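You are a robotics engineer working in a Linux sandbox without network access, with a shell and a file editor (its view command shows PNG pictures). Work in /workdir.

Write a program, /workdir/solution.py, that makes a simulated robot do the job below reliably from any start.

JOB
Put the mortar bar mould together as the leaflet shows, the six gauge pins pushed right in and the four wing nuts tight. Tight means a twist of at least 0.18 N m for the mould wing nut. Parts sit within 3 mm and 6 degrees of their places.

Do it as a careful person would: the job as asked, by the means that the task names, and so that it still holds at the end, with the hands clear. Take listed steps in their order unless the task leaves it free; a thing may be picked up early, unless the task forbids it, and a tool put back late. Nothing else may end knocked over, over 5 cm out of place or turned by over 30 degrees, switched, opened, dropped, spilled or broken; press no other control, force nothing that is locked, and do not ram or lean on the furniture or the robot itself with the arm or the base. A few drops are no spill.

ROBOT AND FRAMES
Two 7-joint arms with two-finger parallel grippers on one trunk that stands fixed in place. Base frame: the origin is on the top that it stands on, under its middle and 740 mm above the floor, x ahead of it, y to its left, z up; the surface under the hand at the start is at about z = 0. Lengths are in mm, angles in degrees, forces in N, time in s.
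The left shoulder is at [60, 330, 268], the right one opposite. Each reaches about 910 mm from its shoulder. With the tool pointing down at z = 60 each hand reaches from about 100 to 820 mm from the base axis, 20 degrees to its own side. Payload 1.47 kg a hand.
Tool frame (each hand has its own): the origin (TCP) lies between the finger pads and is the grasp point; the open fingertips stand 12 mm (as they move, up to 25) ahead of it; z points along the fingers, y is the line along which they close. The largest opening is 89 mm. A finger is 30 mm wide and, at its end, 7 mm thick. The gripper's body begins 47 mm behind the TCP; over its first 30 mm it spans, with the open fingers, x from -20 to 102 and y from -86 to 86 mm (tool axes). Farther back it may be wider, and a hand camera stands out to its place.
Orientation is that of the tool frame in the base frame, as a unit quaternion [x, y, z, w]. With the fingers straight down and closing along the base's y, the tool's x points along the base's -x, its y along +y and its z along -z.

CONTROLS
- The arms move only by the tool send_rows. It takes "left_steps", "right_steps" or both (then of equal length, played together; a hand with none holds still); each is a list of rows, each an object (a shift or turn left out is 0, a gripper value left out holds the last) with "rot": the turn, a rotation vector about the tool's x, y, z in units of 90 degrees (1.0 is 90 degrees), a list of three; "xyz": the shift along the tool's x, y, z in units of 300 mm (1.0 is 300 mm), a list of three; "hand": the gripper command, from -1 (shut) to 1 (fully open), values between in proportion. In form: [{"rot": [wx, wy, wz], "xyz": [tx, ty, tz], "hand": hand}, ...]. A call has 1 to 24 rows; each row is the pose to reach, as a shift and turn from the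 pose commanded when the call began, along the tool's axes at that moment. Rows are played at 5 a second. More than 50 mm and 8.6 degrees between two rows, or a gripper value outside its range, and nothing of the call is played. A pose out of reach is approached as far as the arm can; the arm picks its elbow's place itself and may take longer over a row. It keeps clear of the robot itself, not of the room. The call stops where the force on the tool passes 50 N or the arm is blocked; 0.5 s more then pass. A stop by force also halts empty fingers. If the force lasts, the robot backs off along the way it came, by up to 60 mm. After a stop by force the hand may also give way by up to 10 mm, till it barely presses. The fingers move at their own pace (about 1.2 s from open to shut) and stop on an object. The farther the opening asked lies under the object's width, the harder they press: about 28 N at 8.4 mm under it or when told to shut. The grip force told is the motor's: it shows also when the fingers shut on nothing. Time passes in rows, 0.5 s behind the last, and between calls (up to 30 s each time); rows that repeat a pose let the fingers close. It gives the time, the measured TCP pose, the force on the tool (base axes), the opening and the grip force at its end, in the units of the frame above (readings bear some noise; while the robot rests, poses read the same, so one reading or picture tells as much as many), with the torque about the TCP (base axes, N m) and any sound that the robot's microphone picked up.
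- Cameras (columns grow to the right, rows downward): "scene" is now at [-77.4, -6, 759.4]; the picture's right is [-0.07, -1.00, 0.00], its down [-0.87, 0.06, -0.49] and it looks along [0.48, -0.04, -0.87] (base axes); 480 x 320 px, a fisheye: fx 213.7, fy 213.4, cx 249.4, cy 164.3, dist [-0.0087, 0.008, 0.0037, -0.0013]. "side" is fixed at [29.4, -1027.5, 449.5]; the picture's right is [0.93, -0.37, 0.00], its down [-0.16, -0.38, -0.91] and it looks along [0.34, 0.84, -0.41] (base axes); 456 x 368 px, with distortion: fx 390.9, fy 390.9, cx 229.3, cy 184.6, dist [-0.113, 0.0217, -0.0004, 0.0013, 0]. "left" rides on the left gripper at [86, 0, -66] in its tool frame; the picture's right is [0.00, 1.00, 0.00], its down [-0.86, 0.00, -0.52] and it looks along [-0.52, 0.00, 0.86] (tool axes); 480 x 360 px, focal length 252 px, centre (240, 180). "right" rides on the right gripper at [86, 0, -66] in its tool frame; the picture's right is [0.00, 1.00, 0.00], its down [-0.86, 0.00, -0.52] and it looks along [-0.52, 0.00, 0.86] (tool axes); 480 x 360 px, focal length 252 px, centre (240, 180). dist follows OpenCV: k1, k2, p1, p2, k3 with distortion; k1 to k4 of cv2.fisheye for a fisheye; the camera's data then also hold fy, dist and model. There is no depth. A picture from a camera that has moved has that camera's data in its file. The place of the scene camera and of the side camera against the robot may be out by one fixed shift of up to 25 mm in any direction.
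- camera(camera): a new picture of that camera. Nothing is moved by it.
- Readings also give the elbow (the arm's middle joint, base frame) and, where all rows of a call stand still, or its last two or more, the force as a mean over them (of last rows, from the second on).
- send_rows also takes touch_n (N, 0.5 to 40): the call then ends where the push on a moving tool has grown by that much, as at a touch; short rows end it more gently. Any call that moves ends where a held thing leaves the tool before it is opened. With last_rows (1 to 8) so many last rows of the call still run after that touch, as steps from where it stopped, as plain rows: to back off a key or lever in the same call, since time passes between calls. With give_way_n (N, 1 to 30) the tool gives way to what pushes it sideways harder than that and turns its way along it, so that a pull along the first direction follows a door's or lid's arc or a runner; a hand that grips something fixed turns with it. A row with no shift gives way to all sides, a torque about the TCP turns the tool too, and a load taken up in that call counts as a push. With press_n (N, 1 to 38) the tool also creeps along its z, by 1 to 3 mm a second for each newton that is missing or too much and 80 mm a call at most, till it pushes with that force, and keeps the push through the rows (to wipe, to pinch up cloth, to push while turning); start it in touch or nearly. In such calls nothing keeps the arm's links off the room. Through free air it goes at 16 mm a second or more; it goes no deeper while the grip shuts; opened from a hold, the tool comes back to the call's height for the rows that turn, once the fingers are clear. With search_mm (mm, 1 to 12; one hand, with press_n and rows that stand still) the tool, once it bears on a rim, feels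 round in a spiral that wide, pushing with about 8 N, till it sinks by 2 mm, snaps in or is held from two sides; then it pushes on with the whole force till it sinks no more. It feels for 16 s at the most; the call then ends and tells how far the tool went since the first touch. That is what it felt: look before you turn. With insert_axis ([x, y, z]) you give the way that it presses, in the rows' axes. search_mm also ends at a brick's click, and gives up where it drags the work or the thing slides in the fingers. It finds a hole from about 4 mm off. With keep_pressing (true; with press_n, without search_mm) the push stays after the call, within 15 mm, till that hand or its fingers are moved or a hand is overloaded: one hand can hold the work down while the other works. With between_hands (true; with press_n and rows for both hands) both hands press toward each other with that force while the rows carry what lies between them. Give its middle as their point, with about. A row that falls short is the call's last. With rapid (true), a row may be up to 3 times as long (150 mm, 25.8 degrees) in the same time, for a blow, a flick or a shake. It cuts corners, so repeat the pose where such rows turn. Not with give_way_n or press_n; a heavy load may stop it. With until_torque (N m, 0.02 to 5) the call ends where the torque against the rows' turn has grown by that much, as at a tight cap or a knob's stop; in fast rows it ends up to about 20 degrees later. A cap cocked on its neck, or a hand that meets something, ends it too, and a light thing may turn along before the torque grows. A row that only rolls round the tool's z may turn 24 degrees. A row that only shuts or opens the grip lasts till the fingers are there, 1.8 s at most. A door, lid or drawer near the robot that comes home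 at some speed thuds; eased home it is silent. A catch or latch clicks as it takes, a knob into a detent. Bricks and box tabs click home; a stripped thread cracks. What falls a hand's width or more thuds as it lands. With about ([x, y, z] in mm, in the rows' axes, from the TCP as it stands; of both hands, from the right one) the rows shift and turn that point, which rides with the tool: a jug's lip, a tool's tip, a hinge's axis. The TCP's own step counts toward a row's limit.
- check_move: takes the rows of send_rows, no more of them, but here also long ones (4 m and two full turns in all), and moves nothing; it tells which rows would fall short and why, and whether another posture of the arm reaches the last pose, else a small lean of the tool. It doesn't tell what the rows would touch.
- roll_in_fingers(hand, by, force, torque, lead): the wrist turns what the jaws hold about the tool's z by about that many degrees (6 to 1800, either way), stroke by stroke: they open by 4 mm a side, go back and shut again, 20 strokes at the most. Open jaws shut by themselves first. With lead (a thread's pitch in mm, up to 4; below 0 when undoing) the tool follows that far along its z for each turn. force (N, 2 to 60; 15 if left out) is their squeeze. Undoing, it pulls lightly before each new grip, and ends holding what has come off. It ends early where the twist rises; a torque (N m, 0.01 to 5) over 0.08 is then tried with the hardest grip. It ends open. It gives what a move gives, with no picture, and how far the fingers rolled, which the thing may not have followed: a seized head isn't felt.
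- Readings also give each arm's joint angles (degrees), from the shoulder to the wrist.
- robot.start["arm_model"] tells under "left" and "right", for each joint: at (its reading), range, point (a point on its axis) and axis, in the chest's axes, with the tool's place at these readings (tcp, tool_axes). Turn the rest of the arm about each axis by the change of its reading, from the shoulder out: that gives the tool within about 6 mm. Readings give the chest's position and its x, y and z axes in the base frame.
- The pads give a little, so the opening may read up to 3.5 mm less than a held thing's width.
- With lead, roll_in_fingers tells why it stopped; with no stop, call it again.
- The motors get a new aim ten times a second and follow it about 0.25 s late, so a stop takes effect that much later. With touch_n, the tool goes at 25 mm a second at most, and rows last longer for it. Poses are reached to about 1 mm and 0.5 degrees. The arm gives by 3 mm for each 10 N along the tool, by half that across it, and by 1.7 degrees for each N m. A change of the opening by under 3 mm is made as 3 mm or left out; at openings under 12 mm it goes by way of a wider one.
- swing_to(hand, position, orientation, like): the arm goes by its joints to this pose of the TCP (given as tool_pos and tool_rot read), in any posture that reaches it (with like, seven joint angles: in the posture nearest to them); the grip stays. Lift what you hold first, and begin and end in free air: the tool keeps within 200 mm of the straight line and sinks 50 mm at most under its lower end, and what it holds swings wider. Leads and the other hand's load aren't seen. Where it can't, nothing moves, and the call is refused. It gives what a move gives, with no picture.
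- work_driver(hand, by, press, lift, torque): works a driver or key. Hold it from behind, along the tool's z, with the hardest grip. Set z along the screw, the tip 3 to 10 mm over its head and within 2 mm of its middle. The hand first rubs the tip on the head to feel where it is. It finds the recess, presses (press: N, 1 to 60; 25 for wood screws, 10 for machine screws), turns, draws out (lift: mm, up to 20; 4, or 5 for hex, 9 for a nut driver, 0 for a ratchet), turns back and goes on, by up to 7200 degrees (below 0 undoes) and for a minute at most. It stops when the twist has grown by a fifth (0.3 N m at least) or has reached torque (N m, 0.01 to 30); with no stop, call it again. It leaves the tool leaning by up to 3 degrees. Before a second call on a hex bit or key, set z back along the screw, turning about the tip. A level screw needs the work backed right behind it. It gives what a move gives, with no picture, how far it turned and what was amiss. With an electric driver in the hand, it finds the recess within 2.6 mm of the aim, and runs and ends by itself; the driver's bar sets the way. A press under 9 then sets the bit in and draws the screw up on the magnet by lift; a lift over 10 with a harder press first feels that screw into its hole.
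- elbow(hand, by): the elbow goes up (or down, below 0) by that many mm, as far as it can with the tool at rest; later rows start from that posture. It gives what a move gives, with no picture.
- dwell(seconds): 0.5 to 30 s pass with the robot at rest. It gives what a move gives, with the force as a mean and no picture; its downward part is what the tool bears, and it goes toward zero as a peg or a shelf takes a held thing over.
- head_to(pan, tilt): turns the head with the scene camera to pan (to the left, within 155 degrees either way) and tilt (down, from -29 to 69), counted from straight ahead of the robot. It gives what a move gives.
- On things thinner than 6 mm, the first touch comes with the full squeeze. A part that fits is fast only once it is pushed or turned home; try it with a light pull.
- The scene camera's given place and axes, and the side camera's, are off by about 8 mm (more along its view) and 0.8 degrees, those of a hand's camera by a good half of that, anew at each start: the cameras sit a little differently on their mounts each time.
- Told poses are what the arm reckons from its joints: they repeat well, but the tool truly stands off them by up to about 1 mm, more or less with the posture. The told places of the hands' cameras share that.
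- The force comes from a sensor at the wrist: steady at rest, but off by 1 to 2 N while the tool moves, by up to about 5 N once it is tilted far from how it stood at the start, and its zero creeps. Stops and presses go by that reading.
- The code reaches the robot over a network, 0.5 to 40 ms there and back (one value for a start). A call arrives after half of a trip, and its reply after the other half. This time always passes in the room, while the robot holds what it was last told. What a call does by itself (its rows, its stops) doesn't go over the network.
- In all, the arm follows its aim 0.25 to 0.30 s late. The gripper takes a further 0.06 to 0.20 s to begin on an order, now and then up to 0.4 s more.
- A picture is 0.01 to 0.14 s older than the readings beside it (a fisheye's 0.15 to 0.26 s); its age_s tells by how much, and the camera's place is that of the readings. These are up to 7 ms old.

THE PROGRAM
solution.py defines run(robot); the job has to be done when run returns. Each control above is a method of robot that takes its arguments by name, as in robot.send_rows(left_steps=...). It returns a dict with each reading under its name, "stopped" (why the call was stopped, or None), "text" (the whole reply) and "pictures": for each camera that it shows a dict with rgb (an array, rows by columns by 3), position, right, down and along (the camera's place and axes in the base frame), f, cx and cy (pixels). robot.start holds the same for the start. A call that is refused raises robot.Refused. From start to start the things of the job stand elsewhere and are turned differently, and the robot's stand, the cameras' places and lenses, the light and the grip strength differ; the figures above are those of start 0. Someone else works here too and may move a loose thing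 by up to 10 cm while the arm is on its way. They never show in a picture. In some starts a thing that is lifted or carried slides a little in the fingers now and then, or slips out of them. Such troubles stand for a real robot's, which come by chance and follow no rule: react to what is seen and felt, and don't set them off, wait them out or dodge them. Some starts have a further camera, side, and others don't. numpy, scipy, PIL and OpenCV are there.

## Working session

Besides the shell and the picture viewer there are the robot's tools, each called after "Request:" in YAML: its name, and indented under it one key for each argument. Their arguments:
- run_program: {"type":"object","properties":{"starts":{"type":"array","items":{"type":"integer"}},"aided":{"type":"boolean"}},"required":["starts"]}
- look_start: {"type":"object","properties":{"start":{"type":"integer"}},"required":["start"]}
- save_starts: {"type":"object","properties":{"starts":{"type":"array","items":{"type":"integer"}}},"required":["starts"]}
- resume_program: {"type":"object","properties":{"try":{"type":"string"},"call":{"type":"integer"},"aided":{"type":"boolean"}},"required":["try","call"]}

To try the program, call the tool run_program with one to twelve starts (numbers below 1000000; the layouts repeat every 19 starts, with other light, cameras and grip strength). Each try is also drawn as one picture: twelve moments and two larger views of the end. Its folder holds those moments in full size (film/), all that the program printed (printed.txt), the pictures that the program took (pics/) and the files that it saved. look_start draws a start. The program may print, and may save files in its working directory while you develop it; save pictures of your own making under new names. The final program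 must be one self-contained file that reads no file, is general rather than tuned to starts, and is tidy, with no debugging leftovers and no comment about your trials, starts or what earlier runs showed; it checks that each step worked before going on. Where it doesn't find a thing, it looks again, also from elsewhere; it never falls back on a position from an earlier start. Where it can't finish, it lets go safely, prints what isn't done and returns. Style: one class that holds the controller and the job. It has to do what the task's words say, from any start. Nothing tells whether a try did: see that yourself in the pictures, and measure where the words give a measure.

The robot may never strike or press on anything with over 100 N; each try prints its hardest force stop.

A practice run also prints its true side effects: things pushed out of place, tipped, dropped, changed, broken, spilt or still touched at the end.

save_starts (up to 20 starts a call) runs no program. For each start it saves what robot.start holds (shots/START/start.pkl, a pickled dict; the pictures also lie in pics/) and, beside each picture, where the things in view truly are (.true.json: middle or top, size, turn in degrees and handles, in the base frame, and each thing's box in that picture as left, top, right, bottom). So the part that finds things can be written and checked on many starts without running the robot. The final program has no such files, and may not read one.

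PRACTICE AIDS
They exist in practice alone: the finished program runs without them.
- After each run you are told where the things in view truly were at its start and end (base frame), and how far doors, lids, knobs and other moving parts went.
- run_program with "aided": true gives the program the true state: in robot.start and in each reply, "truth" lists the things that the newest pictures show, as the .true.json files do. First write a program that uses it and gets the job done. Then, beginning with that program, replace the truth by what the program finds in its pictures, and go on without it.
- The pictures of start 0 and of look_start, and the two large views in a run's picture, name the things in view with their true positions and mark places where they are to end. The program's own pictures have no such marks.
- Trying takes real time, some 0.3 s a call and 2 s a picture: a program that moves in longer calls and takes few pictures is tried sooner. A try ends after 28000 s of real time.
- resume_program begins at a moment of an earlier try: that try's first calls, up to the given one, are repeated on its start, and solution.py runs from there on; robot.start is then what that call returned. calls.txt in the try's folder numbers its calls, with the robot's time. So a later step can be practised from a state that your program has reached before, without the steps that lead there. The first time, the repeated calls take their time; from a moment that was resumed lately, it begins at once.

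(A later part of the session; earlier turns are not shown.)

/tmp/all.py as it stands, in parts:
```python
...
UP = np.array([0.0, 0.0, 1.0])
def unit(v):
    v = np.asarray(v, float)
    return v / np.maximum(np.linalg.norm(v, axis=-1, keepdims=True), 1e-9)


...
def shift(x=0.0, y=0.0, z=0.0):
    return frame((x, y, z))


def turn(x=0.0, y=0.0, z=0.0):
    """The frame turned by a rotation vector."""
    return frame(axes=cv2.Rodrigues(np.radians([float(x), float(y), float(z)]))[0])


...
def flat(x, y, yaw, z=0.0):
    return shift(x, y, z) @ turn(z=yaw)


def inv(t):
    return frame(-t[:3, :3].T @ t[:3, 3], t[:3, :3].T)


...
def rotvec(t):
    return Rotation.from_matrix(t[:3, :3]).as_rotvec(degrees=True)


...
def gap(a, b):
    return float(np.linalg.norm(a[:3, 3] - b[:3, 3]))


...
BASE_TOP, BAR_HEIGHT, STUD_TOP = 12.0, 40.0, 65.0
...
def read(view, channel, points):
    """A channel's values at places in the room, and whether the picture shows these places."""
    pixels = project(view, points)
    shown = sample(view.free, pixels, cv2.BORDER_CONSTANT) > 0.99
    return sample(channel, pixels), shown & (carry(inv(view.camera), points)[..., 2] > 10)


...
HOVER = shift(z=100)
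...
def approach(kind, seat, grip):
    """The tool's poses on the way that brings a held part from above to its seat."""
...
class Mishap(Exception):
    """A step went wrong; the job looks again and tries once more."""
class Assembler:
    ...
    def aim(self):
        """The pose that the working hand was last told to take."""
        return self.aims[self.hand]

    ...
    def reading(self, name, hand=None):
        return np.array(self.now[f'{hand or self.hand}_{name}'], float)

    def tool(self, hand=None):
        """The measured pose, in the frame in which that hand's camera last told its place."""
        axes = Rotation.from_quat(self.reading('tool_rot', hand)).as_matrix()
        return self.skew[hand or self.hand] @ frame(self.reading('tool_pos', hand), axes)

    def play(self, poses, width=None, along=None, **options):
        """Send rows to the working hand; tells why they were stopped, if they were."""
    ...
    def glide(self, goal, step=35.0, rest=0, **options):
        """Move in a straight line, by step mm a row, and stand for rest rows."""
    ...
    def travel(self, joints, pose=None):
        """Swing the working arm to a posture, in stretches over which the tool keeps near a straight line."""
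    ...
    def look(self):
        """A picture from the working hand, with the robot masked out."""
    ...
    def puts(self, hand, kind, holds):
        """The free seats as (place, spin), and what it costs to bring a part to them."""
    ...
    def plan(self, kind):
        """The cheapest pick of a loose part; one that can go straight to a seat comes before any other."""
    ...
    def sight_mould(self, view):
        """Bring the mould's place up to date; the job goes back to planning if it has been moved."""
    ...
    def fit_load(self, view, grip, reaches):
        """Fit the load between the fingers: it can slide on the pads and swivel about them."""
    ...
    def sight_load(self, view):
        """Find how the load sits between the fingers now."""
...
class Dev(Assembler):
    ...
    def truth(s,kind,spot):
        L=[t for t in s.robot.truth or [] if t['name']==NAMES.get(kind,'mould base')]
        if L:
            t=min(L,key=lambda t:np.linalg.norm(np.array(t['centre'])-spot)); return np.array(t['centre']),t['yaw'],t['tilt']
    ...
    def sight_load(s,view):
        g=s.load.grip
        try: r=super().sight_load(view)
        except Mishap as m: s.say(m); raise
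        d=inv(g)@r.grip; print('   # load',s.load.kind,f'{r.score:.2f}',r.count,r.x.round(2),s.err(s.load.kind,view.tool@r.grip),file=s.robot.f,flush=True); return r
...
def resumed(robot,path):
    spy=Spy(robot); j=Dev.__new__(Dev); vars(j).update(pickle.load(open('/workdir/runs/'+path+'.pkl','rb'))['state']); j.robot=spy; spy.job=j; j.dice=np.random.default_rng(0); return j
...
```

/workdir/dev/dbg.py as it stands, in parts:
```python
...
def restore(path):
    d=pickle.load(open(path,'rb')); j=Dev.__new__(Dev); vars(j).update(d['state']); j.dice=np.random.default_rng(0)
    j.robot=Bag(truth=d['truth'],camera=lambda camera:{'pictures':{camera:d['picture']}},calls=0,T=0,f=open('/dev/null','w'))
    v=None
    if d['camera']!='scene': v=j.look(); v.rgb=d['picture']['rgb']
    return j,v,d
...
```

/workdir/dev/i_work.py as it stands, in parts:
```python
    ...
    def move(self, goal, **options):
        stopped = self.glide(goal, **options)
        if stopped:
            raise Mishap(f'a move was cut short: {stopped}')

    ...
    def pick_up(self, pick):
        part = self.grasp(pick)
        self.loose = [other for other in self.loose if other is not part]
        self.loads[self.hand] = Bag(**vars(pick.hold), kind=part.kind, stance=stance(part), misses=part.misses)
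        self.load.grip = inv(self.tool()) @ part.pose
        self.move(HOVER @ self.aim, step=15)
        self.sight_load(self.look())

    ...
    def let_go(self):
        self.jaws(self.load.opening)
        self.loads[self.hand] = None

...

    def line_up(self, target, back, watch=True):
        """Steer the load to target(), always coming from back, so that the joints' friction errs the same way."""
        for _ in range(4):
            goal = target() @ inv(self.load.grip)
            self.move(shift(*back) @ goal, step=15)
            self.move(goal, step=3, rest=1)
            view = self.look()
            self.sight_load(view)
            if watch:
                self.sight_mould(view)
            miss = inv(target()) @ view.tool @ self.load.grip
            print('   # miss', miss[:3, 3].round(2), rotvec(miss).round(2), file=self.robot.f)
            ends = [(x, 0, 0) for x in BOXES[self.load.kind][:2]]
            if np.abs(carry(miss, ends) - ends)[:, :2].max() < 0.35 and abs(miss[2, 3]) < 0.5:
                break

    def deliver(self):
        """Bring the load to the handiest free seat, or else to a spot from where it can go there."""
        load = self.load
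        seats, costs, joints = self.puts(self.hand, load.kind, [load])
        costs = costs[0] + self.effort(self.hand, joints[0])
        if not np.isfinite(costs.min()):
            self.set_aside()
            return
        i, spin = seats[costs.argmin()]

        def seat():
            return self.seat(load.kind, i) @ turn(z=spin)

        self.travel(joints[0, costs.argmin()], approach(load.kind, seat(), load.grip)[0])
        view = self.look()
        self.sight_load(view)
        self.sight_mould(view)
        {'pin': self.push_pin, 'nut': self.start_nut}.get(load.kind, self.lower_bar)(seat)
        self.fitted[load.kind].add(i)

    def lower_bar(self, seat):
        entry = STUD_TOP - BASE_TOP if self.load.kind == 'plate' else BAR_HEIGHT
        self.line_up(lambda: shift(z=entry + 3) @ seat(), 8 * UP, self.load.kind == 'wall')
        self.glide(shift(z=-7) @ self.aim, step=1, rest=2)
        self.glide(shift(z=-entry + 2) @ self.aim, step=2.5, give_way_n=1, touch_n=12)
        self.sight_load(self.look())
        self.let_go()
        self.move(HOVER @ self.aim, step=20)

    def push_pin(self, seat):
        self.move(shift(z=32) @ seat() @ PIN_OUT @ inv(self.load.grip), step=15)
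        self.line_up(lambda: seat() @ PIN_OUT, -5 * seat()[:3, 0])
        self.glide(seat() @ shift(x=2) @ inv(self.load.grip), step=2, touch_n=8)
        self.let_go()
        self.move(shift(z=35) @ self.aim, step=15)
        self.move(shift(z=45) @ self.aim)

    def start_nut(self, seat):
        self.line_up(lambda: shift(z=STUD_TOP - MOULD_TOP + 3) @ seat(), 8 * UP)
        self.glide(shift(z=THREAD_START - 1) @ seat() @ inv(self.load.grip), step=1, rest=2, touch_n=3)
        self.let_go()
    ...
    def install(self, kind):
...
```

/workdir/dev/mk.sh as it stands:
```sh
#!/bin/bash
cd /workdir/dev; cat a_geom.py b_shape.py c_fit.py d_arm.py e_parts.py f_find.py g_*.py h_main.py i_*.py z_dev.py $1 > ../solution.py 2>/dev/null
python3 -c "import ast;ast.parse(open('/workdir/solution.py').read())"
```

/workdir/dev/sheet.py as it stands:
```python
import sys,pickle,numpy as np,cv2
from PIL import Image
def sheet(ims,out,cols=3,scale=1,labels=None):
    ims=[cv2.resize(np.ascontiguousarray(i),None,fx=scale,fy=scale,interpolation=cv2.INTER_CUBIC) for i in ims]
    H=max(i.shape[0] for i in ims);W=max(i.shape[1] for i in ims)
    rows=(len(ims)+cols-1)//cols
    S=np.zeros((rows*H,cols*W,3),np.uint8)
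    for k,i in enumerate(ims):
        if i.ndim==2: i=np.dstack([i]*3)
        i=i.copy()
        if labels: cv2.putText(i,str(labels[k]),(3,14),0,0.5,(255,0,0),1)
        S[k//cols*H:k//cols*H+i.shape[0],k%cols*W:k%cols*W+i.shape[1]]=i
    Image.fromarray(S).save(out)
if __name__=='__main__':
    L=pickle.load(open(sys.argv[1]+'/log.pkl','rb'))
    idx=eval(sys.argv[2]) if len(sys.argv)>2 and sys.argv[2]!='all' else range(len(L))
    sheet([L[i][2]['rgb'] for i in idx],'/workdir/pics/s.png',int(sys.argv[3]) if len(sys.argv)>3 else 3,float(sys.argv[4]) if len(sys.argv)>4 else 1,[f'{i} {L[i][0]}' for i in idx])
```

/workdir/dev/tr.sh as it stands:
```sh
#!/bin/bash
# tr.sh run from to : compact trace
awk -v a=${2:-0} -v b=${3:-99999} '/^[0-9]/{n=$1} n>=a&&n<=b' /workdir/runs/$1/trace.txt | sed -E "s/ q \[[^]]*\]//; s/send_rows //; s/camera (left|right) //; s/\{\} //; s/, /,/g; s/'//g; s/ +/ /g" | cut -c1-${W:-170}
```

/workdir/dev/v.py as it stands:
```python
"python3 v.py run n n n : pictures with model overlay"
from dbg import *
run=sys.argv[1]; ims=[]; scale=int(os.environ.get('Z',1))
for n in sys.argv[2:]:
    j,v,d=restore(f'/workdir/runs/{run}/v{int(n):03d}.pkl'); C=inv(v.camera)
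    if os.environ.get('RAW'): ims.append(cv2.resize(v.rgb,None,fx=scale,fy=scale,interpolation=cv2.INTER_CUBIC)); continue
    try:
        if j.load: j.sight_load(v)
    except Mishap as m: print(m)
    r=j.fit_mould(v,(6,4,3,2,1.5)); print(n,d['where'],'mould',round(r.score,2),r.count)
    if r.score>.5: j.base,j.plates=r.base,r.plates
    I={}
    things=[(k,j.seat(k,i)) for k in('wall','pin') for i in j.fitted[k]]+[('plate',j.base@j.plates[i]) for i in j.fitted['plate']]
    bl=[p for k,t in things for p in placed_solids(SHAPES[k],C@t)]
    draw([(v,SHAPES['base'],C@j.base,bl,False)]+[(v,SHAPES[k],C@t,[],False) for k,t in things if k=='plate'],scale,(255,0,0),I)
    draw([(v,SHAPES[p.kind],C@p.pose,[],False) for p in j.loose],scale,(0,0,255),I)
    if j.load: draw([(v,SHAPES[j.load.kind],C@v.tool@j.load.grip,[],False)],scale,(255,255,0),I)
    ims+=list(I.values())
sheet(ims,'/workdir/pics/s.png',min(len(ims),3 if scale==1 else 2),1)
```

```bash
cd /workdir; cat runs/018_start0/printed.txt | head -30
```

```text
0 0 0
   above [-0.6  0.1 54.6] [ 0.2 -0.1  0.3] F [ 0.3   0.04 -6.7 ] T [-0.01  0.05 -0.01] 
   wiggled [-0.   0.3 50.5] [0.1 0.2 0.3] F [ 0.8 -0.7 -6.7] T [-0.06  0.06  0.01] 
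   deeper [ 0.3  0.3 48. ] [0.1 0.2 0.3] F [ 0.24 -0.98 -6.5 ] T [0.   0.06 0.02] 
   fit 0.8 [ 0.2  0.1 -0.1  0.   0.   0.1]
   refit [ 0.   0.2  0.1  0.  -0.   0.1] [ 0.3 -0.3 -0.   0.4]
1.2 0 0
   above [ 1.4  0.  55.6] [ 0.1 -0.  -0. ] F [ 0.17  0.23 -6.6 ] T [-0.04  0.05 -0.01] 
   wiggled [ 0.7  0.7 51.6] [-0.2 -0.  -0.4] F [-1.37 -0.29 -6.3 ] T [-0.02  0.08 -0.04] 
   deeper [ 0.5  0.1 49.3] [-0.2 -0.1 -0.4] F [-0.98 -0.24 -5.9 ] T [-0.02  0.11 -0.03] 
   fit 0.75 [ 0.6 -0.3 -1.  -0.   0.8 -0.2]
   refit [-0.4 -0.3 -0.5 -0.  -0.1 -0. ] [ 0.3  0.4 -0.   0.2]
0 1.2 0
   above [-0.3  1.2 55.6] [ 0.1 -0.1 -0.1] F [ 0.17  0.23 -6.4 ] T [-0.04  0.05 -0.01] 
   wiggled [-0.2  0.6 51.4] [-0.  -0.1  0.1] F [ 0.63 -0.92 -6.6 ] T [-0.07  0.05  0.07] 
   deeper [-0.1  0.6 48.1] [-0.  -0.2  0. ] F [ 0.11 -0.79 -6.5 ] T [-0.04  0.08  0.05] 
   fit 0.83 [0.4 0.2 0.6 0.  0.1 0. ]
   refit [ 0.1  0.2  0.   0.  -0.4  0. ] [-0.1 -0.1  0.   0.1]
-1.2 -1.2 0
   above [-1.8 -0.3 55.2] [0.1 0.4 0.3] F [ 0.24  0.44 -6.3 ] T [-0.06  0.04 -0.01] 
   wiggled [-0.7 -0.4 50.1] [0.3 0.2 0.3] F [ 2.67  2.59 -5.9 ] T [-0.    0.01 -0.11] 
   deeper [-0.7 -0.4 48.3] [0.1 0.2 0.2] F [ 2.8  0.9 -5.4] T [ 0.   -0.08 -0.14] 
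   fit 0.71 [ 1.3 -0.3 -0.9 -0.   0.6 -0.2]
   refit [ 0.4 -0.1  0.5 -0.  -0.  -0.1] [-0.1 -0.1 -0.   0.4]
2 0 0
   above [ 1.6 -0.7 55.5] [-0.3 -0.1 -0. ] F [ 0.35  0.35 -6.3 ] T [-0.05  0.07 -0.02] 
   wiggled [ 0.1 -0.8 51.4] [-0.3  0.2 -0.1] F [-2.5   0.56 -6.  ] T [-0.09  0.15 -0.02] 
   deeper [ 0.2 -1.1 48.8] [-0.3  0.1 -0. ] F [-2.57  0.35 -5.5 ] T [-0.03  0.09 -0.01] 
   fit 0.82 [ 0.4 -0.2 -0.6 -0.   0.2 -0.1]
   refit [-0.1 -0.   0.2 -0.   0.3 -0.1] [0.1 0.1 0.  0.1]
```

```bash
cd /workdir/dev; python3 - <<'E'
s=open('i_work.py').read()
a=s.index("    def line_up"); b=s.index("    def deliver")
s=s[:a]+'''    def place_of_load(self, seat):
        return inv(seat) @ self.tool() @ self.load.grip

    def line_up(self, pose, back):
        """Bring the load to a pose by way of a point just before it, where the arm's sag is taken out."""
        goal = pose @ inv(self.load.grip)
        self.move(shift(*back) @ goal, step=12)
        self.aims[self.hand] = self.tool()
        self.move(goal, step=5, rest=2)

    def wiggle(self, way, depth, radius):
        """Go depth along a way while circling round it, so that a part on a rim finds its hole; then ease off."""
        start, across = self.aim, unit(np.cross(way, (1, 1, 1)))
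        angles = np.arange(20) * np.pi / 3
        circle = radius * (np.outer(np.cos(angles), across) + np.outer(np.sin(angles), np.cross(way, across)))
        steps = circle + np.outer(np.minimum(np.arange(1, 21) / 13, 1), depth * way)
        stopped = self.play([shift(*step) @ start for step in steps] + [shift(*depth * way) @ start])
        if stopped:
            raise Mishap(f'a move was cut short: {stopped}')
        eased = self.tool()
        self.move(shift(*way * (way @ (self.aim - eased)[:3, 3])) @ eased, rest=2)

'''+s[b:]
a=s.index("    def lower_bar"); b=s.index("    def push_pin")
s=s[:a]+'''    def lower_bar(self, seat):
        load = self.load
        entry = STUD_TOP - BASE_TOP if load.kind == 'plate' else BAR_HEIGHT
        self.line_up(shift(z=entry + 1.5) @ seat, 5 * UP)
        free = self.reading('ft_force')[2]
        self.wiggle(-UP, 4.5, 1.5)
        self.move(shift(z=-2.5) @ self.aim, step=1, rest=2)
        for _ in range(4):
            stopped = self.glide(shift(z=-self.place_of_load(seat)[2, 3] - 3) @ self.aim, step=3, give_way_n=1, touch_n=9)
            if self.place_of_load(seat)[2, 3] < 1.5:
                break
            self.wiggle(-UP, 3, 1.2)
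        self.move(shift(z=-1) @ self.aim)
        if load.kind == 'plate':
            self.move(shift(*-seat[:3, 1] * (2 + self.place_of_load(seat)[1, 3])) @ self.aim, step=1, rest=1)
        self.look()
        self.let_go()
        self.move(HOVER @ self.aim, step=20)

'''+s[b:]
s=s.replace("""        def seat():
            return self.seat(load.kind, i) @ turn(z=spin)

        self.travel(joints[0, costs.argmin()], approach(load.kind, seat(), load.grip)[0])""","""        self.travel(joints[0, costs.argmin()], approach(load.kind, self.seat(load.kind, i) @ turn(z=spin), load.grip)[0])""")
s=s.replace("self.lower_bar)(seat)","self.lower_bar)(self.seat(load.kind, i) @ turn(z=spin))")
open('i_work.py','w').write(s)
E
cat > r3.py <<'E'
def run(robot):
    j=resumed(robot,'015_start0/v018'); j.deliver(); j.install('plate'); j.pick_up(j.plan('wall'))
    load=j.load; seats,costs,joints=j.puts(j.hand,'wall',[load]); k=costs[0].argmin(); i,spin=seats[k]
    S=lambda: j.seat('wall',i)@turn(z=spin)
    j.travel(joints[0,k],approach('wall',S(),load.grip)[0]); v=j.look(); j.sight_load(v); j.sight_mould(v); print(j.robot.calls,j.robot.n,i,spin,load.pitch)
    def where(w):
        m=j.place_of_load(seat); print('  ',w,m[:3,3].round(1),rotvec(m).round(1),'F',seat[:3,:3].T@j.reading('ft_force'),'T',seat[:3,:3].T@j.reading('wrist_torque'),(j.now['stopped'] or '')[:50])
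    for dx,dy,yaw in ((0,0,0),(1.5,0,0),(0,1.2,0),(-1.2,-1.2,0),(0,0,.5),(0,-2,0),(0,0,-.8)):
        print(dx,dy,yaw); seat=S()
        j.line_up(seat@flat(dx,dy,yaw,41.5),5*UP); where('above')
        j.wiggle(-UP,4.5,1.5); where('wiggled')
        j.glide(shift(z=-2.5)@j.aim,step=1,rest=2); where('deeper')
        q=j.fit_load(j.look(),j.load.grip,(9,6,4,3,2,1.5)); print('   fit',round(q.score,2),q.x.round(1))
        j.move(shift(z=10)@j.aim,step=3)
        j.move(approach('wall',seat,j.load.grip)[0]); v=j.look(); r=j.sight_load(v); m=j.sight_mould(v); print('   refit',r.x.round(1),m.x.round(1))
E
./mk.sh r3.py
```

```text
(no output)
```

Request:
resume_program:
  try: "015_start0"
  call: 63
  aided: true

```text
start 0: the program crashed; ended at 214 s after 76 calls; force stops 0; side effects: bar wall3 is still touched; picture: runs/019_start0/film.png
truly, at the start (base frame, mm): mould base middle [313.0, -81.0, 33.0], turned 82.0 degrees; end plate middle [260.0, 227.0, 20.0], turned -12.0 degrees; gauge pin middle [326.0, 273.0, 7.0], turned -171.0 degrees; gauge pin middle [471.0, 72.0, 7.0], turned -44.0 degrees; gauge pin middle [408.0, 101.0, 7.0], turned -147.0 degrees; mould wall middle [123.0, 64.0, 20.0], turned 114.0 degrees; mould wall middle [579.0, 220.0, 20.0], turned 80.0 degrees; end plate middle [135.0, -508.0, 20.0], turned 166.0 degrees; gauge pin middle [295.0, -392.0, 7.0], turned 110.0 degrees; gauge pin middle [484.0, -285.0, 7.0], turned -114.0 degrees; gauge pin middle [476.0, -349.0, 7.0], turned 177.0 degrees; mould wall middle [325.0, -512.0, 20.0], turned 71.0 degrees; mould wall middle [258.0, -277.0, 20.0], turned -16.0 degrees; mould wing nut middle [478.0, -64.0, 6.0], turned -139.0 degrees; mould wing nut middle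 [421.0, 162.0, 11.0], turned -93.0 degrees; mould wing nut middle [489.0, -218.0, 6.0], turned 91.0 degrees
truly, at the end (base frame, mm): mould base middle [313.0, -81.0, 33.0], turned 82.0 degrees; end plate middle [326.0, 4.0, 32.0], turned -98.0 degrees; gauge pin middle [326.0, 273.0, 7.0], turned -171.0 degrees; gauge pin middle [471.0, 72.0, 7.0], turned -44.0 degrees; gauge pin middle [408.0, 101.0, 7.0], turned -147.0 degrees; mould wall middle [123.0, 64.0, 20.0], turned 114.0 degrees; mould wall middle [579.0, 220.0, 20.0], turned 80.0 degrees; end plate middle [302.0, -167.0, 64.0], turned 82.0 degrees; gauge pin middle [295.0, -392.0, 7.0], turned 110.0 degrees; gauge pin middle [484.0, -285.0, 7.0], turned -114.0 degrees; gauge pin middle [476.0, -349.0, 7.0], turned 177.0 degrees; mould wall middle [325.0, -512.0, 20.0], turned 71.0 degrees; mould wall middle [359.0, -118.0, 108.0], turned 82.0 degrees; mould wing nut middle [478.0, -64.0, 6.0], turned -139.0 degrees; mould wing nut middle [489.0, -218.0, 6.0], turned 91.0 degrees; mould wing nut middle [532.0, -156.0, 6.0], turned 75.0 degrees
67 11 0 0 -12
0 0 0
   above [ 0.7 -0.1 41. ] [ 0.1  0.4 -0.2] F [ 0.72  0.61 -1.7 ] T [-0.05  0.24 -0.03] 
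   wiggled [ 2.  -1.  35.7] [0.1 0.1 0.1] F [-1.66 -1.85 -5.1 ] T [-0.07  0.02  0.21] 
   deeper [ 1.9 -0.9 35.5] [ 0.2 -0.   0. ] F [-2.14 -0.6  -1.7 ] T [-0.05 -0.03  0.22] 
   fit 0.1 [-1.2 -0.3 -0.2  0.   0.1 -0.1]
[76 t=214.5 real=178] the wall is not seen between the fingers
Traceback (most recent call last):
  File "solution.py", line 1801, in run
    j.move(approach('wall',seat,j.load.grip)[0]); v=j.look(); r=j.sight_load(v); m=j.sight_mould(v); print('   refit',r.x.round(1),m.x.round(1))
                                                                ~~~~~~~~~~~~^^^
  File "solution.py", line 1775, in sight_load
    try: r=super().sight_load(view)
           ~~~~~~~~~~~~~~~~~~^^^^^^
  File "solution.py", line 1560, in sight_load
    raise Mishap(f'the {load.kind} is not seen between the fingers')
<run_path>.Mishap: the wall is not seen between the fingers
```

```bash
cd /workdir; cat runs/019_start0/printed.txt | head -14; dev/tr.sh 019_start0 0 66
```

```text
67 11 0 0 -12
0 0 0
   above [ 0.7 -0.1 41. ] [ 0.1  0.4 -0.2] F [ 0.72  0.61 -1.7 ] T [-0.05  0.24 -0.03] 
   wiggled [ 2.  -1.  35.7] [0.1 0.1 0.1] F [-1.66 -1.85 -5.1 ] T [-0.07  0.02  0.21] 
   deeper [ 1.9 -0.9 35.5] [ 0.2 -0.   0. ] F [-2.14 -0.6  -1.7 ] T [-0.05 -0.03  0.22] 
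   fit 0.1 [-1.2 -0.3 -0.2  0.   0.1 -0.1]
[76 t=214.5 real=178] the wall is not seen between the fingers
Traceback (most recent call last):
  File "solution.py", line 1801, in run
    j.move(approach('wall',seat,j.load.grip)[0]); v=j.look(); r=j.sight_load(v); m=j.sight_mould(v); print('   refit',r.x.round(1),m.x.round(1))
1 swing_to right 0 t 93.4 [353.9,-23.8,124.1] F [-0.2,-0.2,-6.6] T [0.04,-0.05,-0.02] w 12.0 27.8 
2 v001 [_run_code,run,deliver]
 # load plate 0.76 192 [-0.24 -0.1 0.62 0.01 -0.12 0.06] err[-1.4 -0.6 -0.2] yaw-0.0 tilt0
 # mould 0.82 238 [-1.66 0.53 -0.03 0.12 0. 0. 0. 0. 0. 0. ] err[ -1.1 -1.1 -32.9] yaw0.0 tilt0
3 right 4 t 94.8 [325.7,3.2,109.1] F [-0.4,-0.2,-6.6] T [0.03,-0.07,-0.01] w 12.0 27.5 
4 right 4 t 96.2 [326.2,3.2,104.4] F [-0.2,-0.2,-6.7] T [0.03,-0.03,-0.01] w 12.0 27.9 
5 right 21 t 100.9 [326.4,3.2,100.3] F [-0.4,-0.1,-6.6] T [0.02,-0.07,-0.01] w 12.0 27.3 
6 right 3 t 102.1 [326.4,3.1,100.2] F [-0.5,-0.1,-6.5] T [0.01,-0.08,-0.02] w 12.0 27.8 
7 right 5 t 103.6 [326.6,3.0,98.1] F [-0.6,0.1,-6.6] T [0.0,-0.09,-0.01] w 12.0 27.8 
8 right 18 {give_way_n: 1,touch_n: 9} t 107.8 [326.5,3.2,49.2] F [-2.1,-2.4,1.3] T [-0.02,0.0,0.04] w 12.0 27.9 
9 right 1 t 108.5 [326.5,3.2,49.2] F [-3.2,-3.3,3.4] T [-0.14,-0.15,-0.11] w 12.0 28.3 
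10 right 3 t 109.7 [326.6,3.3,49.2] F [-4.0,-7.6,6.0] T [-0.08,0.03,0.03] w 12.0 27.7 
11 v002 [run,deliver,lower_bar]
12 right 1 t 111.3 [326.2,3.2,49.2] F [-0.1,-0.4,0.0] T [0.07,0.0,-0.02] w 36.0 0.0 
13 right 6 t 113.1 [326.5,4.2,145.0] F [-0.3,-0.3,-0.2] T [0.06,-0.05,-0.01] w 36.0 0.0 
14 right 1 t 114.5 [326.5,4.4,144.9] F [-0.3,-0.3,-0.1] T [0.05,-0.05,-0.02] w 56.0 0.1 
15 swing_to right 0 t 116.6 [365.9,-361.6,170.5] F [-0.4,-0.1,0.2] T [0.02,-0.06,-0.02] w 56.0 0.0 
16 swing_to right 0 t 118.7 [133.0,-509.7,136.1] F [-0.1,0.0,0.0] T [0.01,-0.01,-0.01] w 56.0 0.0 
17 v003 [pick_up,grasp,locate]
18 right 1 t 119.9 [133.4,-509.8,136.7] F [-0.3,0.0,-0.3] T [0.01,-0.04,-0.01] w 36.0 0.0 
19 right 4 t 121.3 [134.8,-506.9,77.5] F [-0.4,-0.1,0.0] T [0.01,-0.06,-0.01] w 36.0 0.0 
20 v004 [install,pick_up,grasp]
21 right 1 t 122.1 [134.8,-508.4,68.6] F [-0.3,-0.3,0.1] T [0.03,-0.05,-0.02] w 36.0 0.1 
22 right 7 {touch_n: 6} t 124.0 [134.8,-508.3,37.0] F [-0.3,-0.3,-0.1] T [0.04,-0.04,-0.02] w 36.0 0.0 
23 right 1 t 125.4 [134.7,-508.3,36.9] F [-0.8,-0.1,0.0] T [0.05,-0.05,0.0] w 12.0 27.8 
24 right 7 t 127.4 [134.8,-507.6,137.1] F [-0.2,-0.5,-6.3] T [0.03,-0.03,-0.01] w 12.0 28.4 
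25 v005 [run,install,pick_up]
 # load plate 0.81 189 [ 0.41 -0.36 -0.77 -0.01 -0.2 -0.03] err[0.7 1.8 0.8] yaw0.2 tilt0
26 swing_to right 0 t 130.6 [323.9,-287.8,162.6] F [0.0,-0.4,-6.6] T [0.06,0.01,0.0] w 12.0 28.1 
27 swing_to right 0 t 132.6 [271.0,-138.8,123.6] F [-0.2,-0.3,-6.8] T [0.03,-0.02,0.0] w 12.0 28.3 
28 v006 [run,install,deliver]
 # load plate 0.80 187 [-0.36 -0.1 0.36 0.01 -0.01 0.08] err[ 0.8 -0.5 0.2] yaw-0.0 tilt0
 # mould 0.79 605 [ 0.35 -2.12 0.05 0.06 0. 0. 0. 0.39 -0.65 -0.03] err[ 1. -1. -32.9] yaw0.1 tilt0
29 right 4 t 134.1 [299.7,-167.9,107.8] F [-0.2,-0.1,-6.6] T [0.02,-0.02,0.0] w 12.0 28.2 
30 right 3 t 135.3 [298.6,-167.3,103.8] F [-0.2,-0.5,-6.7] T [0.08,-0.02,0.01] w 12.0 27.7 
31 right 21 t 140.0 [298.6,-167.5,99.8] F [0.3,1.2,-6.7] T [0.06,-0.05,-0.13] w 12.0 27.7 
32 right 3 t 141.2 [298.6,-167.6,99.7] F [0.5,1.2,-6.7] T [0.1,-0.05,-0.14] w 12.0 27.7 
33 right 5 t 142.8 [298.2,-167.3,97.1] F [0.2,0.9,-6.2] T [0.07,-0.02,-0.11] w 12.0 28.0 
34 right 18 {give_way_n: 1,touch_n: 9} t 144.9 [299.5,-167.5,81.0] F [0.4,1.4,-6.3] T [0.06,-0.07,-0.04] w 12.0 28.1 stopped in row 9 (right hand): the force on the tool 
35 right 21 t 149.6 [299.4,-167.5,81.0] F [-0.8,-0.5,3.1] T [0.06,-0.07,-0.1] w 12.0 27.4 
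36 right 3 t 150.8 [299.5,-167.5,81.0] F [-0.9,-0.6,3.1] T [0.06,-0.06,-0.11] w 12.0 28.0 
37 right 12 {give_way_n: 1,touch_n: 9} t 151.7 [299.5,-167.5,81.0] F [1.7,1.9,-5.1] T [0.09,-0.11,-0.07] w 12.0 27.4 stopped in row 3 (right hand): the force on the tool 
38 right 21 t 156.5 [299.4,-167.5,81.0] F [-1.0,-0.8,2.9] T [0.07,-0.23,-0.13] w 12.0 27.6 
39 right 3 t 157.6 [299.4,-167.5,81.0] F [-0.8,-0.8,3.0] T [0.08,-0.22,-0.14] w 12.0 28.0 
40 right 12 {give_way_n: 1,touch_n: 9} t 158.5 [299.4,-167.5,81.0] F [2.4,2.3,-6.2] T [0.11,-0.29,-0.17] w 12.0 28.3 stopped in row 2 (right hand): the force on the tool 
41 right 21 t 163.3 [299.4,-167.5,81.0] F [-1.5,-1.0,3.6] T [0.04,-0.1,-0.02] w 12.0 27.9 
42 right 3 t 164.4 [299.4,-167.5,81.0] F [-1.4,-1.2,3.7] T [0.05,-0.07,-0.02] w 12.0 28.0 
43 right 12 {give_way_n: 1,touch_n: 9} t 165.3 [299.4,-167.5,81.0] F [1.7,2.2,-5.1] T [0.07,-0.07,0.01] w 12.0 28.1 stopped in row 2 (right hand): the force on the tool c
44 right 21 t 170.1 [299.4,-167.5,80.9] F [-1.4,-0.9,4.1] T [0.06,0.11,0.04] w 12.0 27.8 
45 right 3 t 171.2 [299.4,-167.5,80.9] F [-1.4,-1.0,3.8] T [0.04,-0.01,0.02] w 12.0 27.6 
46 right 1 t 172.0 [299.4,-167.5,80.9] F [-2.4,-2.1,7.0] T [0.0,0.01,0.02] w 12.0 27.7 
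47 right 3 t 173.2 [299.4,-167.6,80.9] F [-1.7,4.0,4.6] T [0.1,-0.05,-0.04] w 12.0 28.3 
48 v007 [install,deliver,lower_bar]
49 right 1 t 175.4 [299.4,-167.7,80.9] F [-0.4,-0.4,0.0] T [0.06,-0.06,0.01] w 36.0 0.0 
50 right 5 t 177.1 [298.7,-168.8,176.9] F [-0.4,-0.4,0.0] T [0.06,-0.06,0.0] w 36.0 0.1 
51 swing_to right 0 t 180.5 [441.3,-301.8,497.7] F [-0.5,-0.3,0.0] T [0.04,-0.08,0.01] w 36.0 0.0 
52 swing_to right 0 t 182.3 [412.1,-329.9,734.1] F [-0.4,-0.2,-0.3] T [0.01,-0.06,0.0] w 36.0 0.1 
53 left 1 t 183.6 [413.0,330.2,735.6] F [-0.3,0.2,0.3] T [0.04,0.02,-0.04] w 55.6 0.0 
54 swing_to left 0 t 185.1 [539.7,-10.7,482.2] F [0.3,0.0,0.2] T [0.02,0.07,-0.03] w 55.6 0.1 
55 swing_to left 0 t 187.4 [254.2,-275.7,138.0] F [0.2,-0.1,-0.1] T [0.02,0.02,-0.01] w 55.6 0.1 
56 v008 [pick_up,grasp,locate]
57 left 1 t 189.4 [254.0,-275.7,137.8] F [-0.4,0.1,0.0] T [-0.01,-0.07,-0.02] w 35.6 0.1 
58 left 4 t 190.8 [255.9,-276.8,77.8] F [-0.6,-0.1,-0.2] T [0.01,-0.09,-0.01] w 35.6 0.1 
59 v009 [run,pick_up,grasp]
60 left 1 t 191.6 [256.5,-277.3,71.0] F [0.0,-0.2,0.3] T [0.03,0.01,-0.02] w 35.6 0.1 
61 left 7 {touch_n: 6} t 193.5 [256.0,-277.1,38.5] F [0.3,0.4,0.2] T [-0.06,0.05,-0.02] w 35.6 0.1 
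62 left 1 t 194.9 [256.1,-276.8,38.3] F [0.3,0.4,0.1] T [-0.11,-0.24,0.03] w 9.9 28.1 
63 left 7 t 196.8 [255.7,-276.7,137.3] F [-0.1,-0.2,-5.0] T [0.04,0.0,-0.02] w 9.9 27.6 
64 v010 [_run_code,run,pick_up]
 # load wall 0.72 190 [-0. 0.21 0.83 0.05 -0.16 0.07] err[ 0.8 0.5 -0.9] yaw-0.2 tilt0
65 swing_to left 0 t 198.7 [393.9,-199.8,163.9] F [-0.5,-0.1,-4.7] T [0.03,-0.03,-0.01] w 9.9 27.9 
66 swing_to left 0 t 200.1 [359.9,-121.2,126.5] F [-0.6,0.3,-5.4] T [-0.01,-0.11,-0.02] w 9.9 27.8 
```

```bash
cd /workdir/dev; cat > t7.py <<'E'
from dbg import *
for n in (6,7,8,11):
    j,v,d=restore(f'/workdir/runs/019_start0/v{n:03d}.pkl'); print([t for t in d['truth'] if t['name']=='end plate'])
    if n==7: r=j.fit_load(v,j.load.grip,(9,6,4,3,2,1.5)); print(r.score,r.x); print(rotvec(inv(j.seat('plate',0))@v.tool@r.grip), (inv(j.seat('plate',0))@v.tool@r.grip)[:3,3])
E
python3 t7.py; Z=2 RAW=1 python3 v.py 019_start0 7 11
```

```text
[{'name': 'end plate', 'centre': [325.0, 4.0, 32.0], 'size': [12.0, 200.0, 40.0], 'yaw': -98.0, 'tilt': 0, 'foot_top_z': [12.0, 52.0]}, {'name': 'end plate', 'centre': [273.0, -138.0, 107.0], 'size': [12.0, 200.0, 40.0], 'yaw': 82.0, 'tilt': 0, 'foot_top_z': [87.0, 127.0]}]
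[{'name': 'end plate', 'centre': [325.0, 4.0, 32.0], 'size': [12.0, 200.0, 40.0], 'yaw': -98.0, 'tilt': 0, 'foot_top_z': [12.0, 52.0]}, {'name': 'end plate', 'centre': [302.0, -167.0, 64.0], 'size': [12.0, 200.0, 40.0], 'yaw': 82.0, 'tilt': 3, 'foot_top_z': [39.0, 90.0]}]
0.7171303355310438 [-0.67  0.15 -0.7   0.01  2.69 -0.02]
[-0.03  2.69  0.31] [-0.56  0.09 33.06]
[{'name': 'end plate', 'centre': [325.0, 4.0, 32.0], 'size': [12.0, 200.0, 40.0], 'yaw': -98.0, 'tilt': 0, 'foot_top_z': [12.0, 52.0]}, {'name': 'end plate', 'centre': [302.0, -167.0, 64.0], 'size': [12.0, 200.0, 40.0], 'yaw': 82.0, 'tilt': 3, 'foot_top_z': [39.0, 90.0]}]
[{'name': 'end plate', 'centre': [325.0, 4.0, 32.0], 'size': [12.0, 200.0, 40.0], 'yaw': -98.0, 'tilt': 0, 'foot_top_z': [12.0, 52.0]}, {'name': 'end plate', 'centre': [302.0, -167.0, 64.0], 'size': [12.0, 200.0, 40.0], 'yaw': 82.0, 'tilt': 3, 'foot_top_z': [39.0, 90.0]}]
```

View /workdir/pics/s.png

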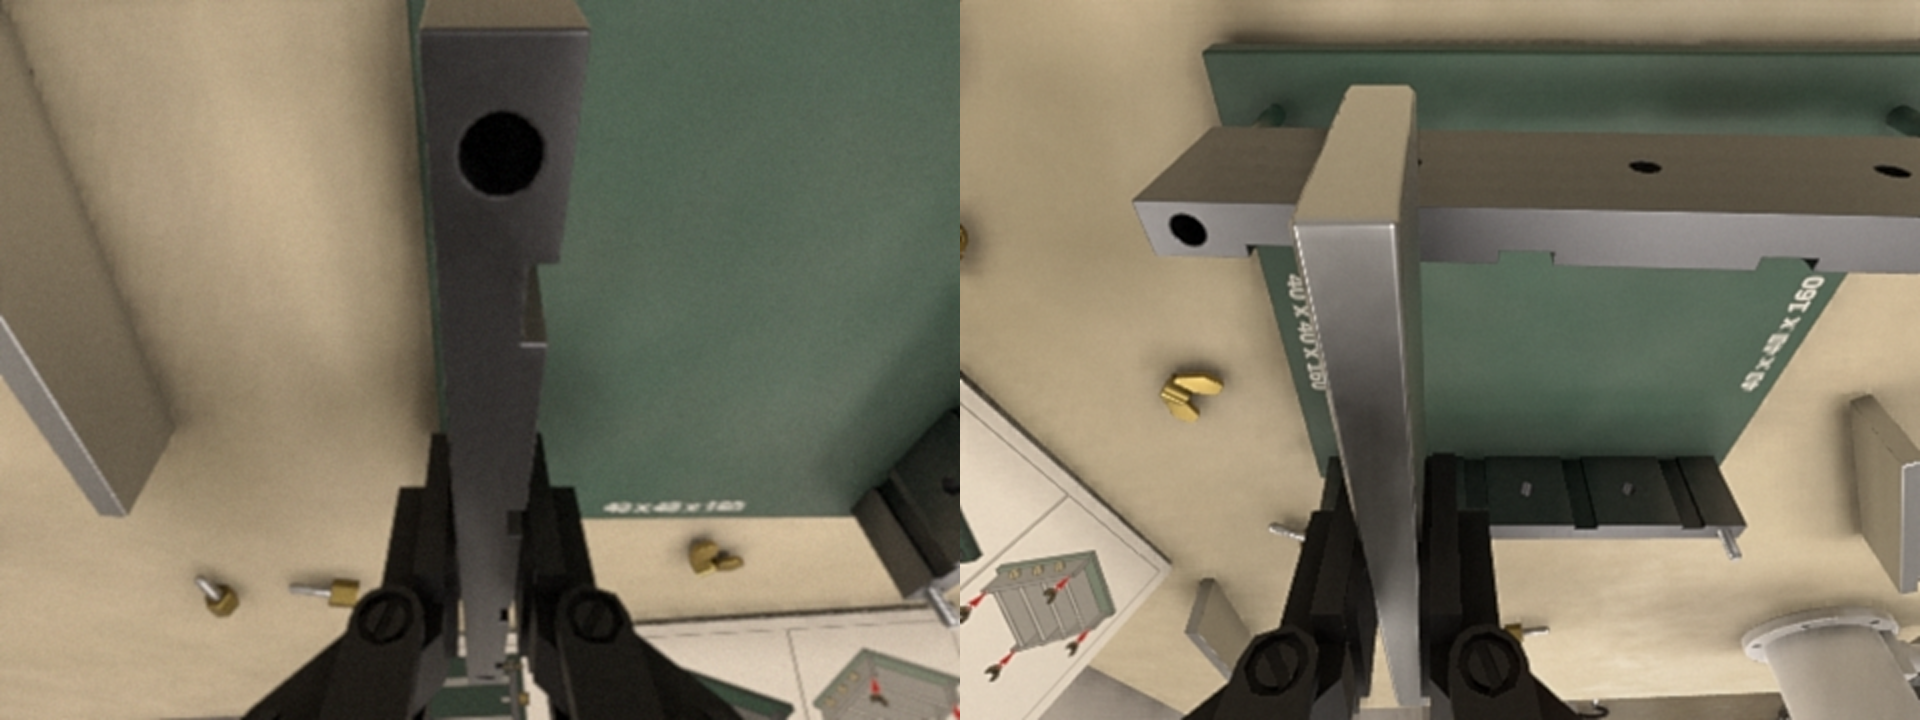

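```bash
cd /workdir/dev; python3 - <<'E'
s=open('i_work.py').read()
a=s.index("    def wiggle"); b=s.index("    def deliver")
s=s[:a]+'''    def wiggle(self, way, depth, radius, **options):
        """Go depth along a way while rocking across it in four directions, so that a part slips off any rim."""
        start, across = self.aim, unit(np.cross(way, UP if abs(way[2]) < 0.5 else self.aim[:3, 1]))
        rows = np.arange(1, 25)
        turns = np.radians(90 + 45 * ((rows - 1) // 6) * 3)
        lines = np.outer(np.cos(turns), across) + np.outer(np.sin(turns), np.cross(way, across))
        steps = lines * radius * np.sign(np.round(np.sin(rows * np.pi / 3), 3))[:, None] + np.outer(rows / 24, depth * way)
        return self.play([shift(*step) @ start for step in steps], **options)

'''+s[b:]
open('i_work.py','w').write(s)
E
cat > r3.py <<'E'
def run(robot):
    j=resumed(robot,'015_start0/v019'); v=j.look(); j.sight_load(v); j.sight_mould(v)
    seat=j.seat('plate',1) if gap(j.seat('plate',1),j.aim)<gap(j.seat('plate',0),j.aim) else j.seat('plate',0)
    def where(w):
        m=j.place_of_load(seat); q=j.fit_load(v:=j.look_keep(),j.load.grip,(9,6,4,3,2,1.5)); t=j.truth('plate',j.aim[:3,3]); tz=[a['foot_top_z'] for a in j.robot.truth if a['name']=='end plate' and a['centre']==list(t[0])]
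        print('  ',w,m[:3,3].round(1),rotvec(m).round(1),'F',seat[:3,:3].T@j.reading('ft_force'),'T',seat[:3,:3].T@j.reading('wrist_torque'),'pitch',q.x[4].round(1),tz,(j.now['stopped'] or '')[:20])
    def look_keep():
        a=j.aim; v=j.look(); j.aims[j.hand]=a; return v
    j.look_keep=look_keep
    for dx,dy,yaw in ((0,0,0),(1,0,0),(0,1,0),(0,0,.5),(-.7,-.7,-.4)):
        print(dx,dy,yaw)
        j.line_up(seat@flat(dx,dy,yaw,53),5*UP); where('above')
        j.wiggle(-UP,4,1.6); where('in')
        for k in range(4):
            s=j.wiggle(-UP,10,1.2,touch_n=12); where('down')
            if s: break
        if s: return
        for k in range(3):
            s=j.wiggle(UP,17,1.2,touch_n=12)
            if s: where('up'); return
        j.move(approach('plate',seat,j.load.grip)[0]); v=j.look(); r=j.sight_load(v); m=j.sight_mould(v); print('   refit',r.x.round(1),m.x[:4].round(1))
        seat=min((j.seat('plate',i) for i in (0,1)),key=lambda s:gap(s,seat))
E
./mk.sh r3.py
```

```text
(no output)
```

Request:
resume_program:
  try: "015_start0"
  call: 65
  aided: true

```text
start 0: the program ran to its end; ended at 298 s after 82 calls; force stops 0; side effects: bar end0 is still touched; picture: runs/020_start0/film.png
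truly, at the start (base frame, mm): mould base middle [313.0, -81.0, 33.0], turned 82.0 degrees; end plate middle [260.0, 227.0, 20.0], turned -12.0 degrees; gauge pin middle [326.0, 273.0, 7.0], turned -171.0 degrees; gauge pin middle [471.0, 72.0, 7.0], turned -44.0 degrees; gauge pin middle [408.0, 101.0, 7.0], turned -147.0 degrees; mould wall middle [123.0, 64.0, 20.0], turned 114.0 degrees; mould wall middle [579.0, 220.0, 20.0], turned 80.0 degrees; end plate middle [135.0, -508.0, 20.0], turned 166.0 degrees; gauge pin middle [295.0, -392.0, 7.0], turned 110.0 degrees; gauge pin middle [484.0, -285.0, 7.0], turned -114.0 degrees; gauge pin middle [476.0, -349.0, 7.0], turned 177.0 degrees; mould wall middle [325.0, -512.0, 20.0], turned 71.0 degrees; mould wall middle [258.0, -277.0, 20.0], turned -16.0 degrees; mould wing nut middle [478.0, -64.0, 6.0], turned -139.0 degrees; mould wing nut middle [421.0, 162.0, 11.0], turned -93.0 degrees; mould wing nut middle [489.0, -218.0, 6.0], turned 91.0 degrees
truly, at the end (base frame, mm): mould base middle [313.0, -81.0, 33.0], turned 82.0 degrees; end plate middle [325.0, 4.0, 69.0], turned -98.0 degrees; gauge pin middle [326.0, 273.0, 7.0], turned -171.0 degrees; gauge pin middle [471.0, 72.0, 7.0], turned -44.0 degrees; gauge pin middle [408.0, 101.0, 7.0], turned -147.0 degrees; mould wall middle [123.0, 64.0, 20.0], turned 114.0 degrees; mould wall middle [579.0, 220.0, 20.0], turned 80.0 degrees; end plate middle [135.0, -508.0, 20.0], turned 166.0 degrees; gauge pin middle [295.0, -392.0, 7.0], turned 110.0 degrees; gauge pin middle [484.0, -285.0, 7.0], turned -114.0 degrees; gauge pin middle [476.0, -349.0, 7.0], turned 177.0 degrees; mould wall middle [325.0, -512.0, 20.0], turned 71.0 degrees; mould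 wall middle [258.0, -277.0, 20.0], turned -16.0 degrees; mould wing nut middle [478.0, -64.0, 6.0], turned -139.0 degrees; mould wing nut middle [421.0, 162.0, 11.0], turned -93.0 degrees; mould wing nut middle [489.0, -218.0, 6.0], turned 91.0 degrees
2 -0.06] pitch 0.8 [[61.0, 101.0]] 
   down [ 0.1  0.3 39.7] [-0.1  0.   0.1] F [-0.64 -0.49 -6.  ] T [-0.04  0.08 -0.04] pitch -0.3 [[52.0, 92.0]] 
   down [ 0.3 -0.1 29.6] [-0.3 -0.   0.1] F [-0.75 -0.41 -6.2 ] T [-0.05  0.07 -0.05] pitch -0.2 [[42.0, 82.0]] 
   down [ 0.3 -0.4 19.7] [-0.1 -0.   0.1] F [-0.57 -0.28 -6.2 ] T [-0.06  0.07 -0.04] pitch -0.1 [[32.0, 72.0]] 
   down [ 0.1 -0.2  9.7] [-0.2  0.   0.1] F [-0.48 -0.17 -6.  ] T [-0.06  0.09 -0.06] pitch 0.0 [[22.0, 62.0]] 
   refit [-0.4  0.1 -0.2  0.  -0.4  0.1] [ 0.5 -0.1  0.   0.2]
0 1 0
   above [ 0.4  0.9 52.8] [-0.1  0.1 -0.1] F [ 0.55  0.38 -6.4 ] T [-0.05  0.08 -0.02] pitch -0.0 [[63.0, 106.0]] 
   in [ 0.7  0.8 48.4] [ 0.1 -0.  -0. ] F [ 0.62 -0.82 -6.6 ] T [-0.12  0.02  0.1 ] pitch -0.1 [[58.0, 102.0]] 
   down [ 0.4  0.8 38.4] [ 0.1  0.  -0.2] F [ 0.83 -0.89 -6.5 ] T [-0.02  0.08  0.07] pitch 0.8 [[49.0, 92.0]] 
   down [ 0.4  0.6 29. ] [ 0.1  0.1 -0.2] F [-0.79 -0.82 -6.2 ] T [-0.06  0.04  0.11] pitch 0.9 [[38.0, 83.0]] 
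   down [ 0.8  0.6 19.6] [ 0.   0.1 -0.1] F [-0.72 -0.61 -5.9 ] T [-0.07  0.08  0.09] pitch 0.6 [[29.0, 73.0]] 
   down [0.8 0.7 9. ] [ 0.   0.2 -0.2] F [-0.79 -0.82 -5.9 ] T [-0.08  0.07  0.08] pitch 0.5 [[19.0, 63.0]] 
   refit [ 0.2 -0.2  0.1 -0.  -0.2 -0.1] [ 0.1  0.2 -0.   0.2]
0 0 0.5
   above [-0.3 -0.  53.5] [0.2 0.2 0.4] F [ 0.37  0.25 -6.2 ] T [-0.04  0.08 -0.01] pitch 0.3 [[64.0, 107.0]] 
   in [-0.4 -0.1 49.6] [0.  0.2 0.4] F [ 0.63 -0.92 -6.8 ] T [-0.09  0.07 -0.12] pitch 1.4 [[59.0, 103.0]] 
   down [-0.6  0.2 39.4] [0.  0.2 0.5] F [ 0.53 -0.93 -6.2 ] T [-0.07  0.02 -0.13] pitch 0.4 [[49.0, 92.0]] 
   down [-0.5  0.1 29.3] [-0.   0.2  0.5] F [ 0.52 -0.84 -6.4 ] T [-0.1   0.03 -0.13] pitch 0.3 [[40.0, 82.0]] 
   down [ 0.  -0.3 19.8] [-0.   0.2  0.5] F [ 0.65 -1.02 -6.4 ] T [-0.05  0.02 -0.15] pitch 0.4 [[30.0, 72.0]] 
   down [-0.4 -0.1  9.5] [0.  0.2 0.5] F [ 0.86 -1.09 -6.4 ] T [-0.06  0.03 -0.21] pitch 0.4 [[20.0, 62.0]] 
   refit [0.3 0.2 0.8 0.  0.1 0.1] [ 0.  -0.1 -0.   0.1]
-0.7 -0.7 -0.4
   above [-0.9 -0.6 53.9] [ 0.2 -0.  -0.4] F [ 0.06  0.31 -6.4 ] T [-0.05  0.02 -0.02] pitch 0.3 [[66.0, 106.0]] 
   in [-0.5 -0.2 49.4] [ 0.3 -0.1 -0.3] F [ 0.28  0.14 -6.5 ] T [0.01 0.03 0.  ] pitch -0.2 [[61.0, 103.0]] 
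   down [-0.3 -0.3 39.2] [ 0.1 -0.2 -0.7] F [ 0.61 -0.72 -6.3 ] T [-0.09  0.02  0.07] pitch -0.5 [[50.0, 92.0]] 
   down [-0.4  0.4 36.6] [ 0.2  0.  -0.4] F [-0.17 -0.93 -5.4 ] T [-0.04  0.1   0.08] pitch 0.1 [[48.0, 89.0]] stopped in row 17 (r
```

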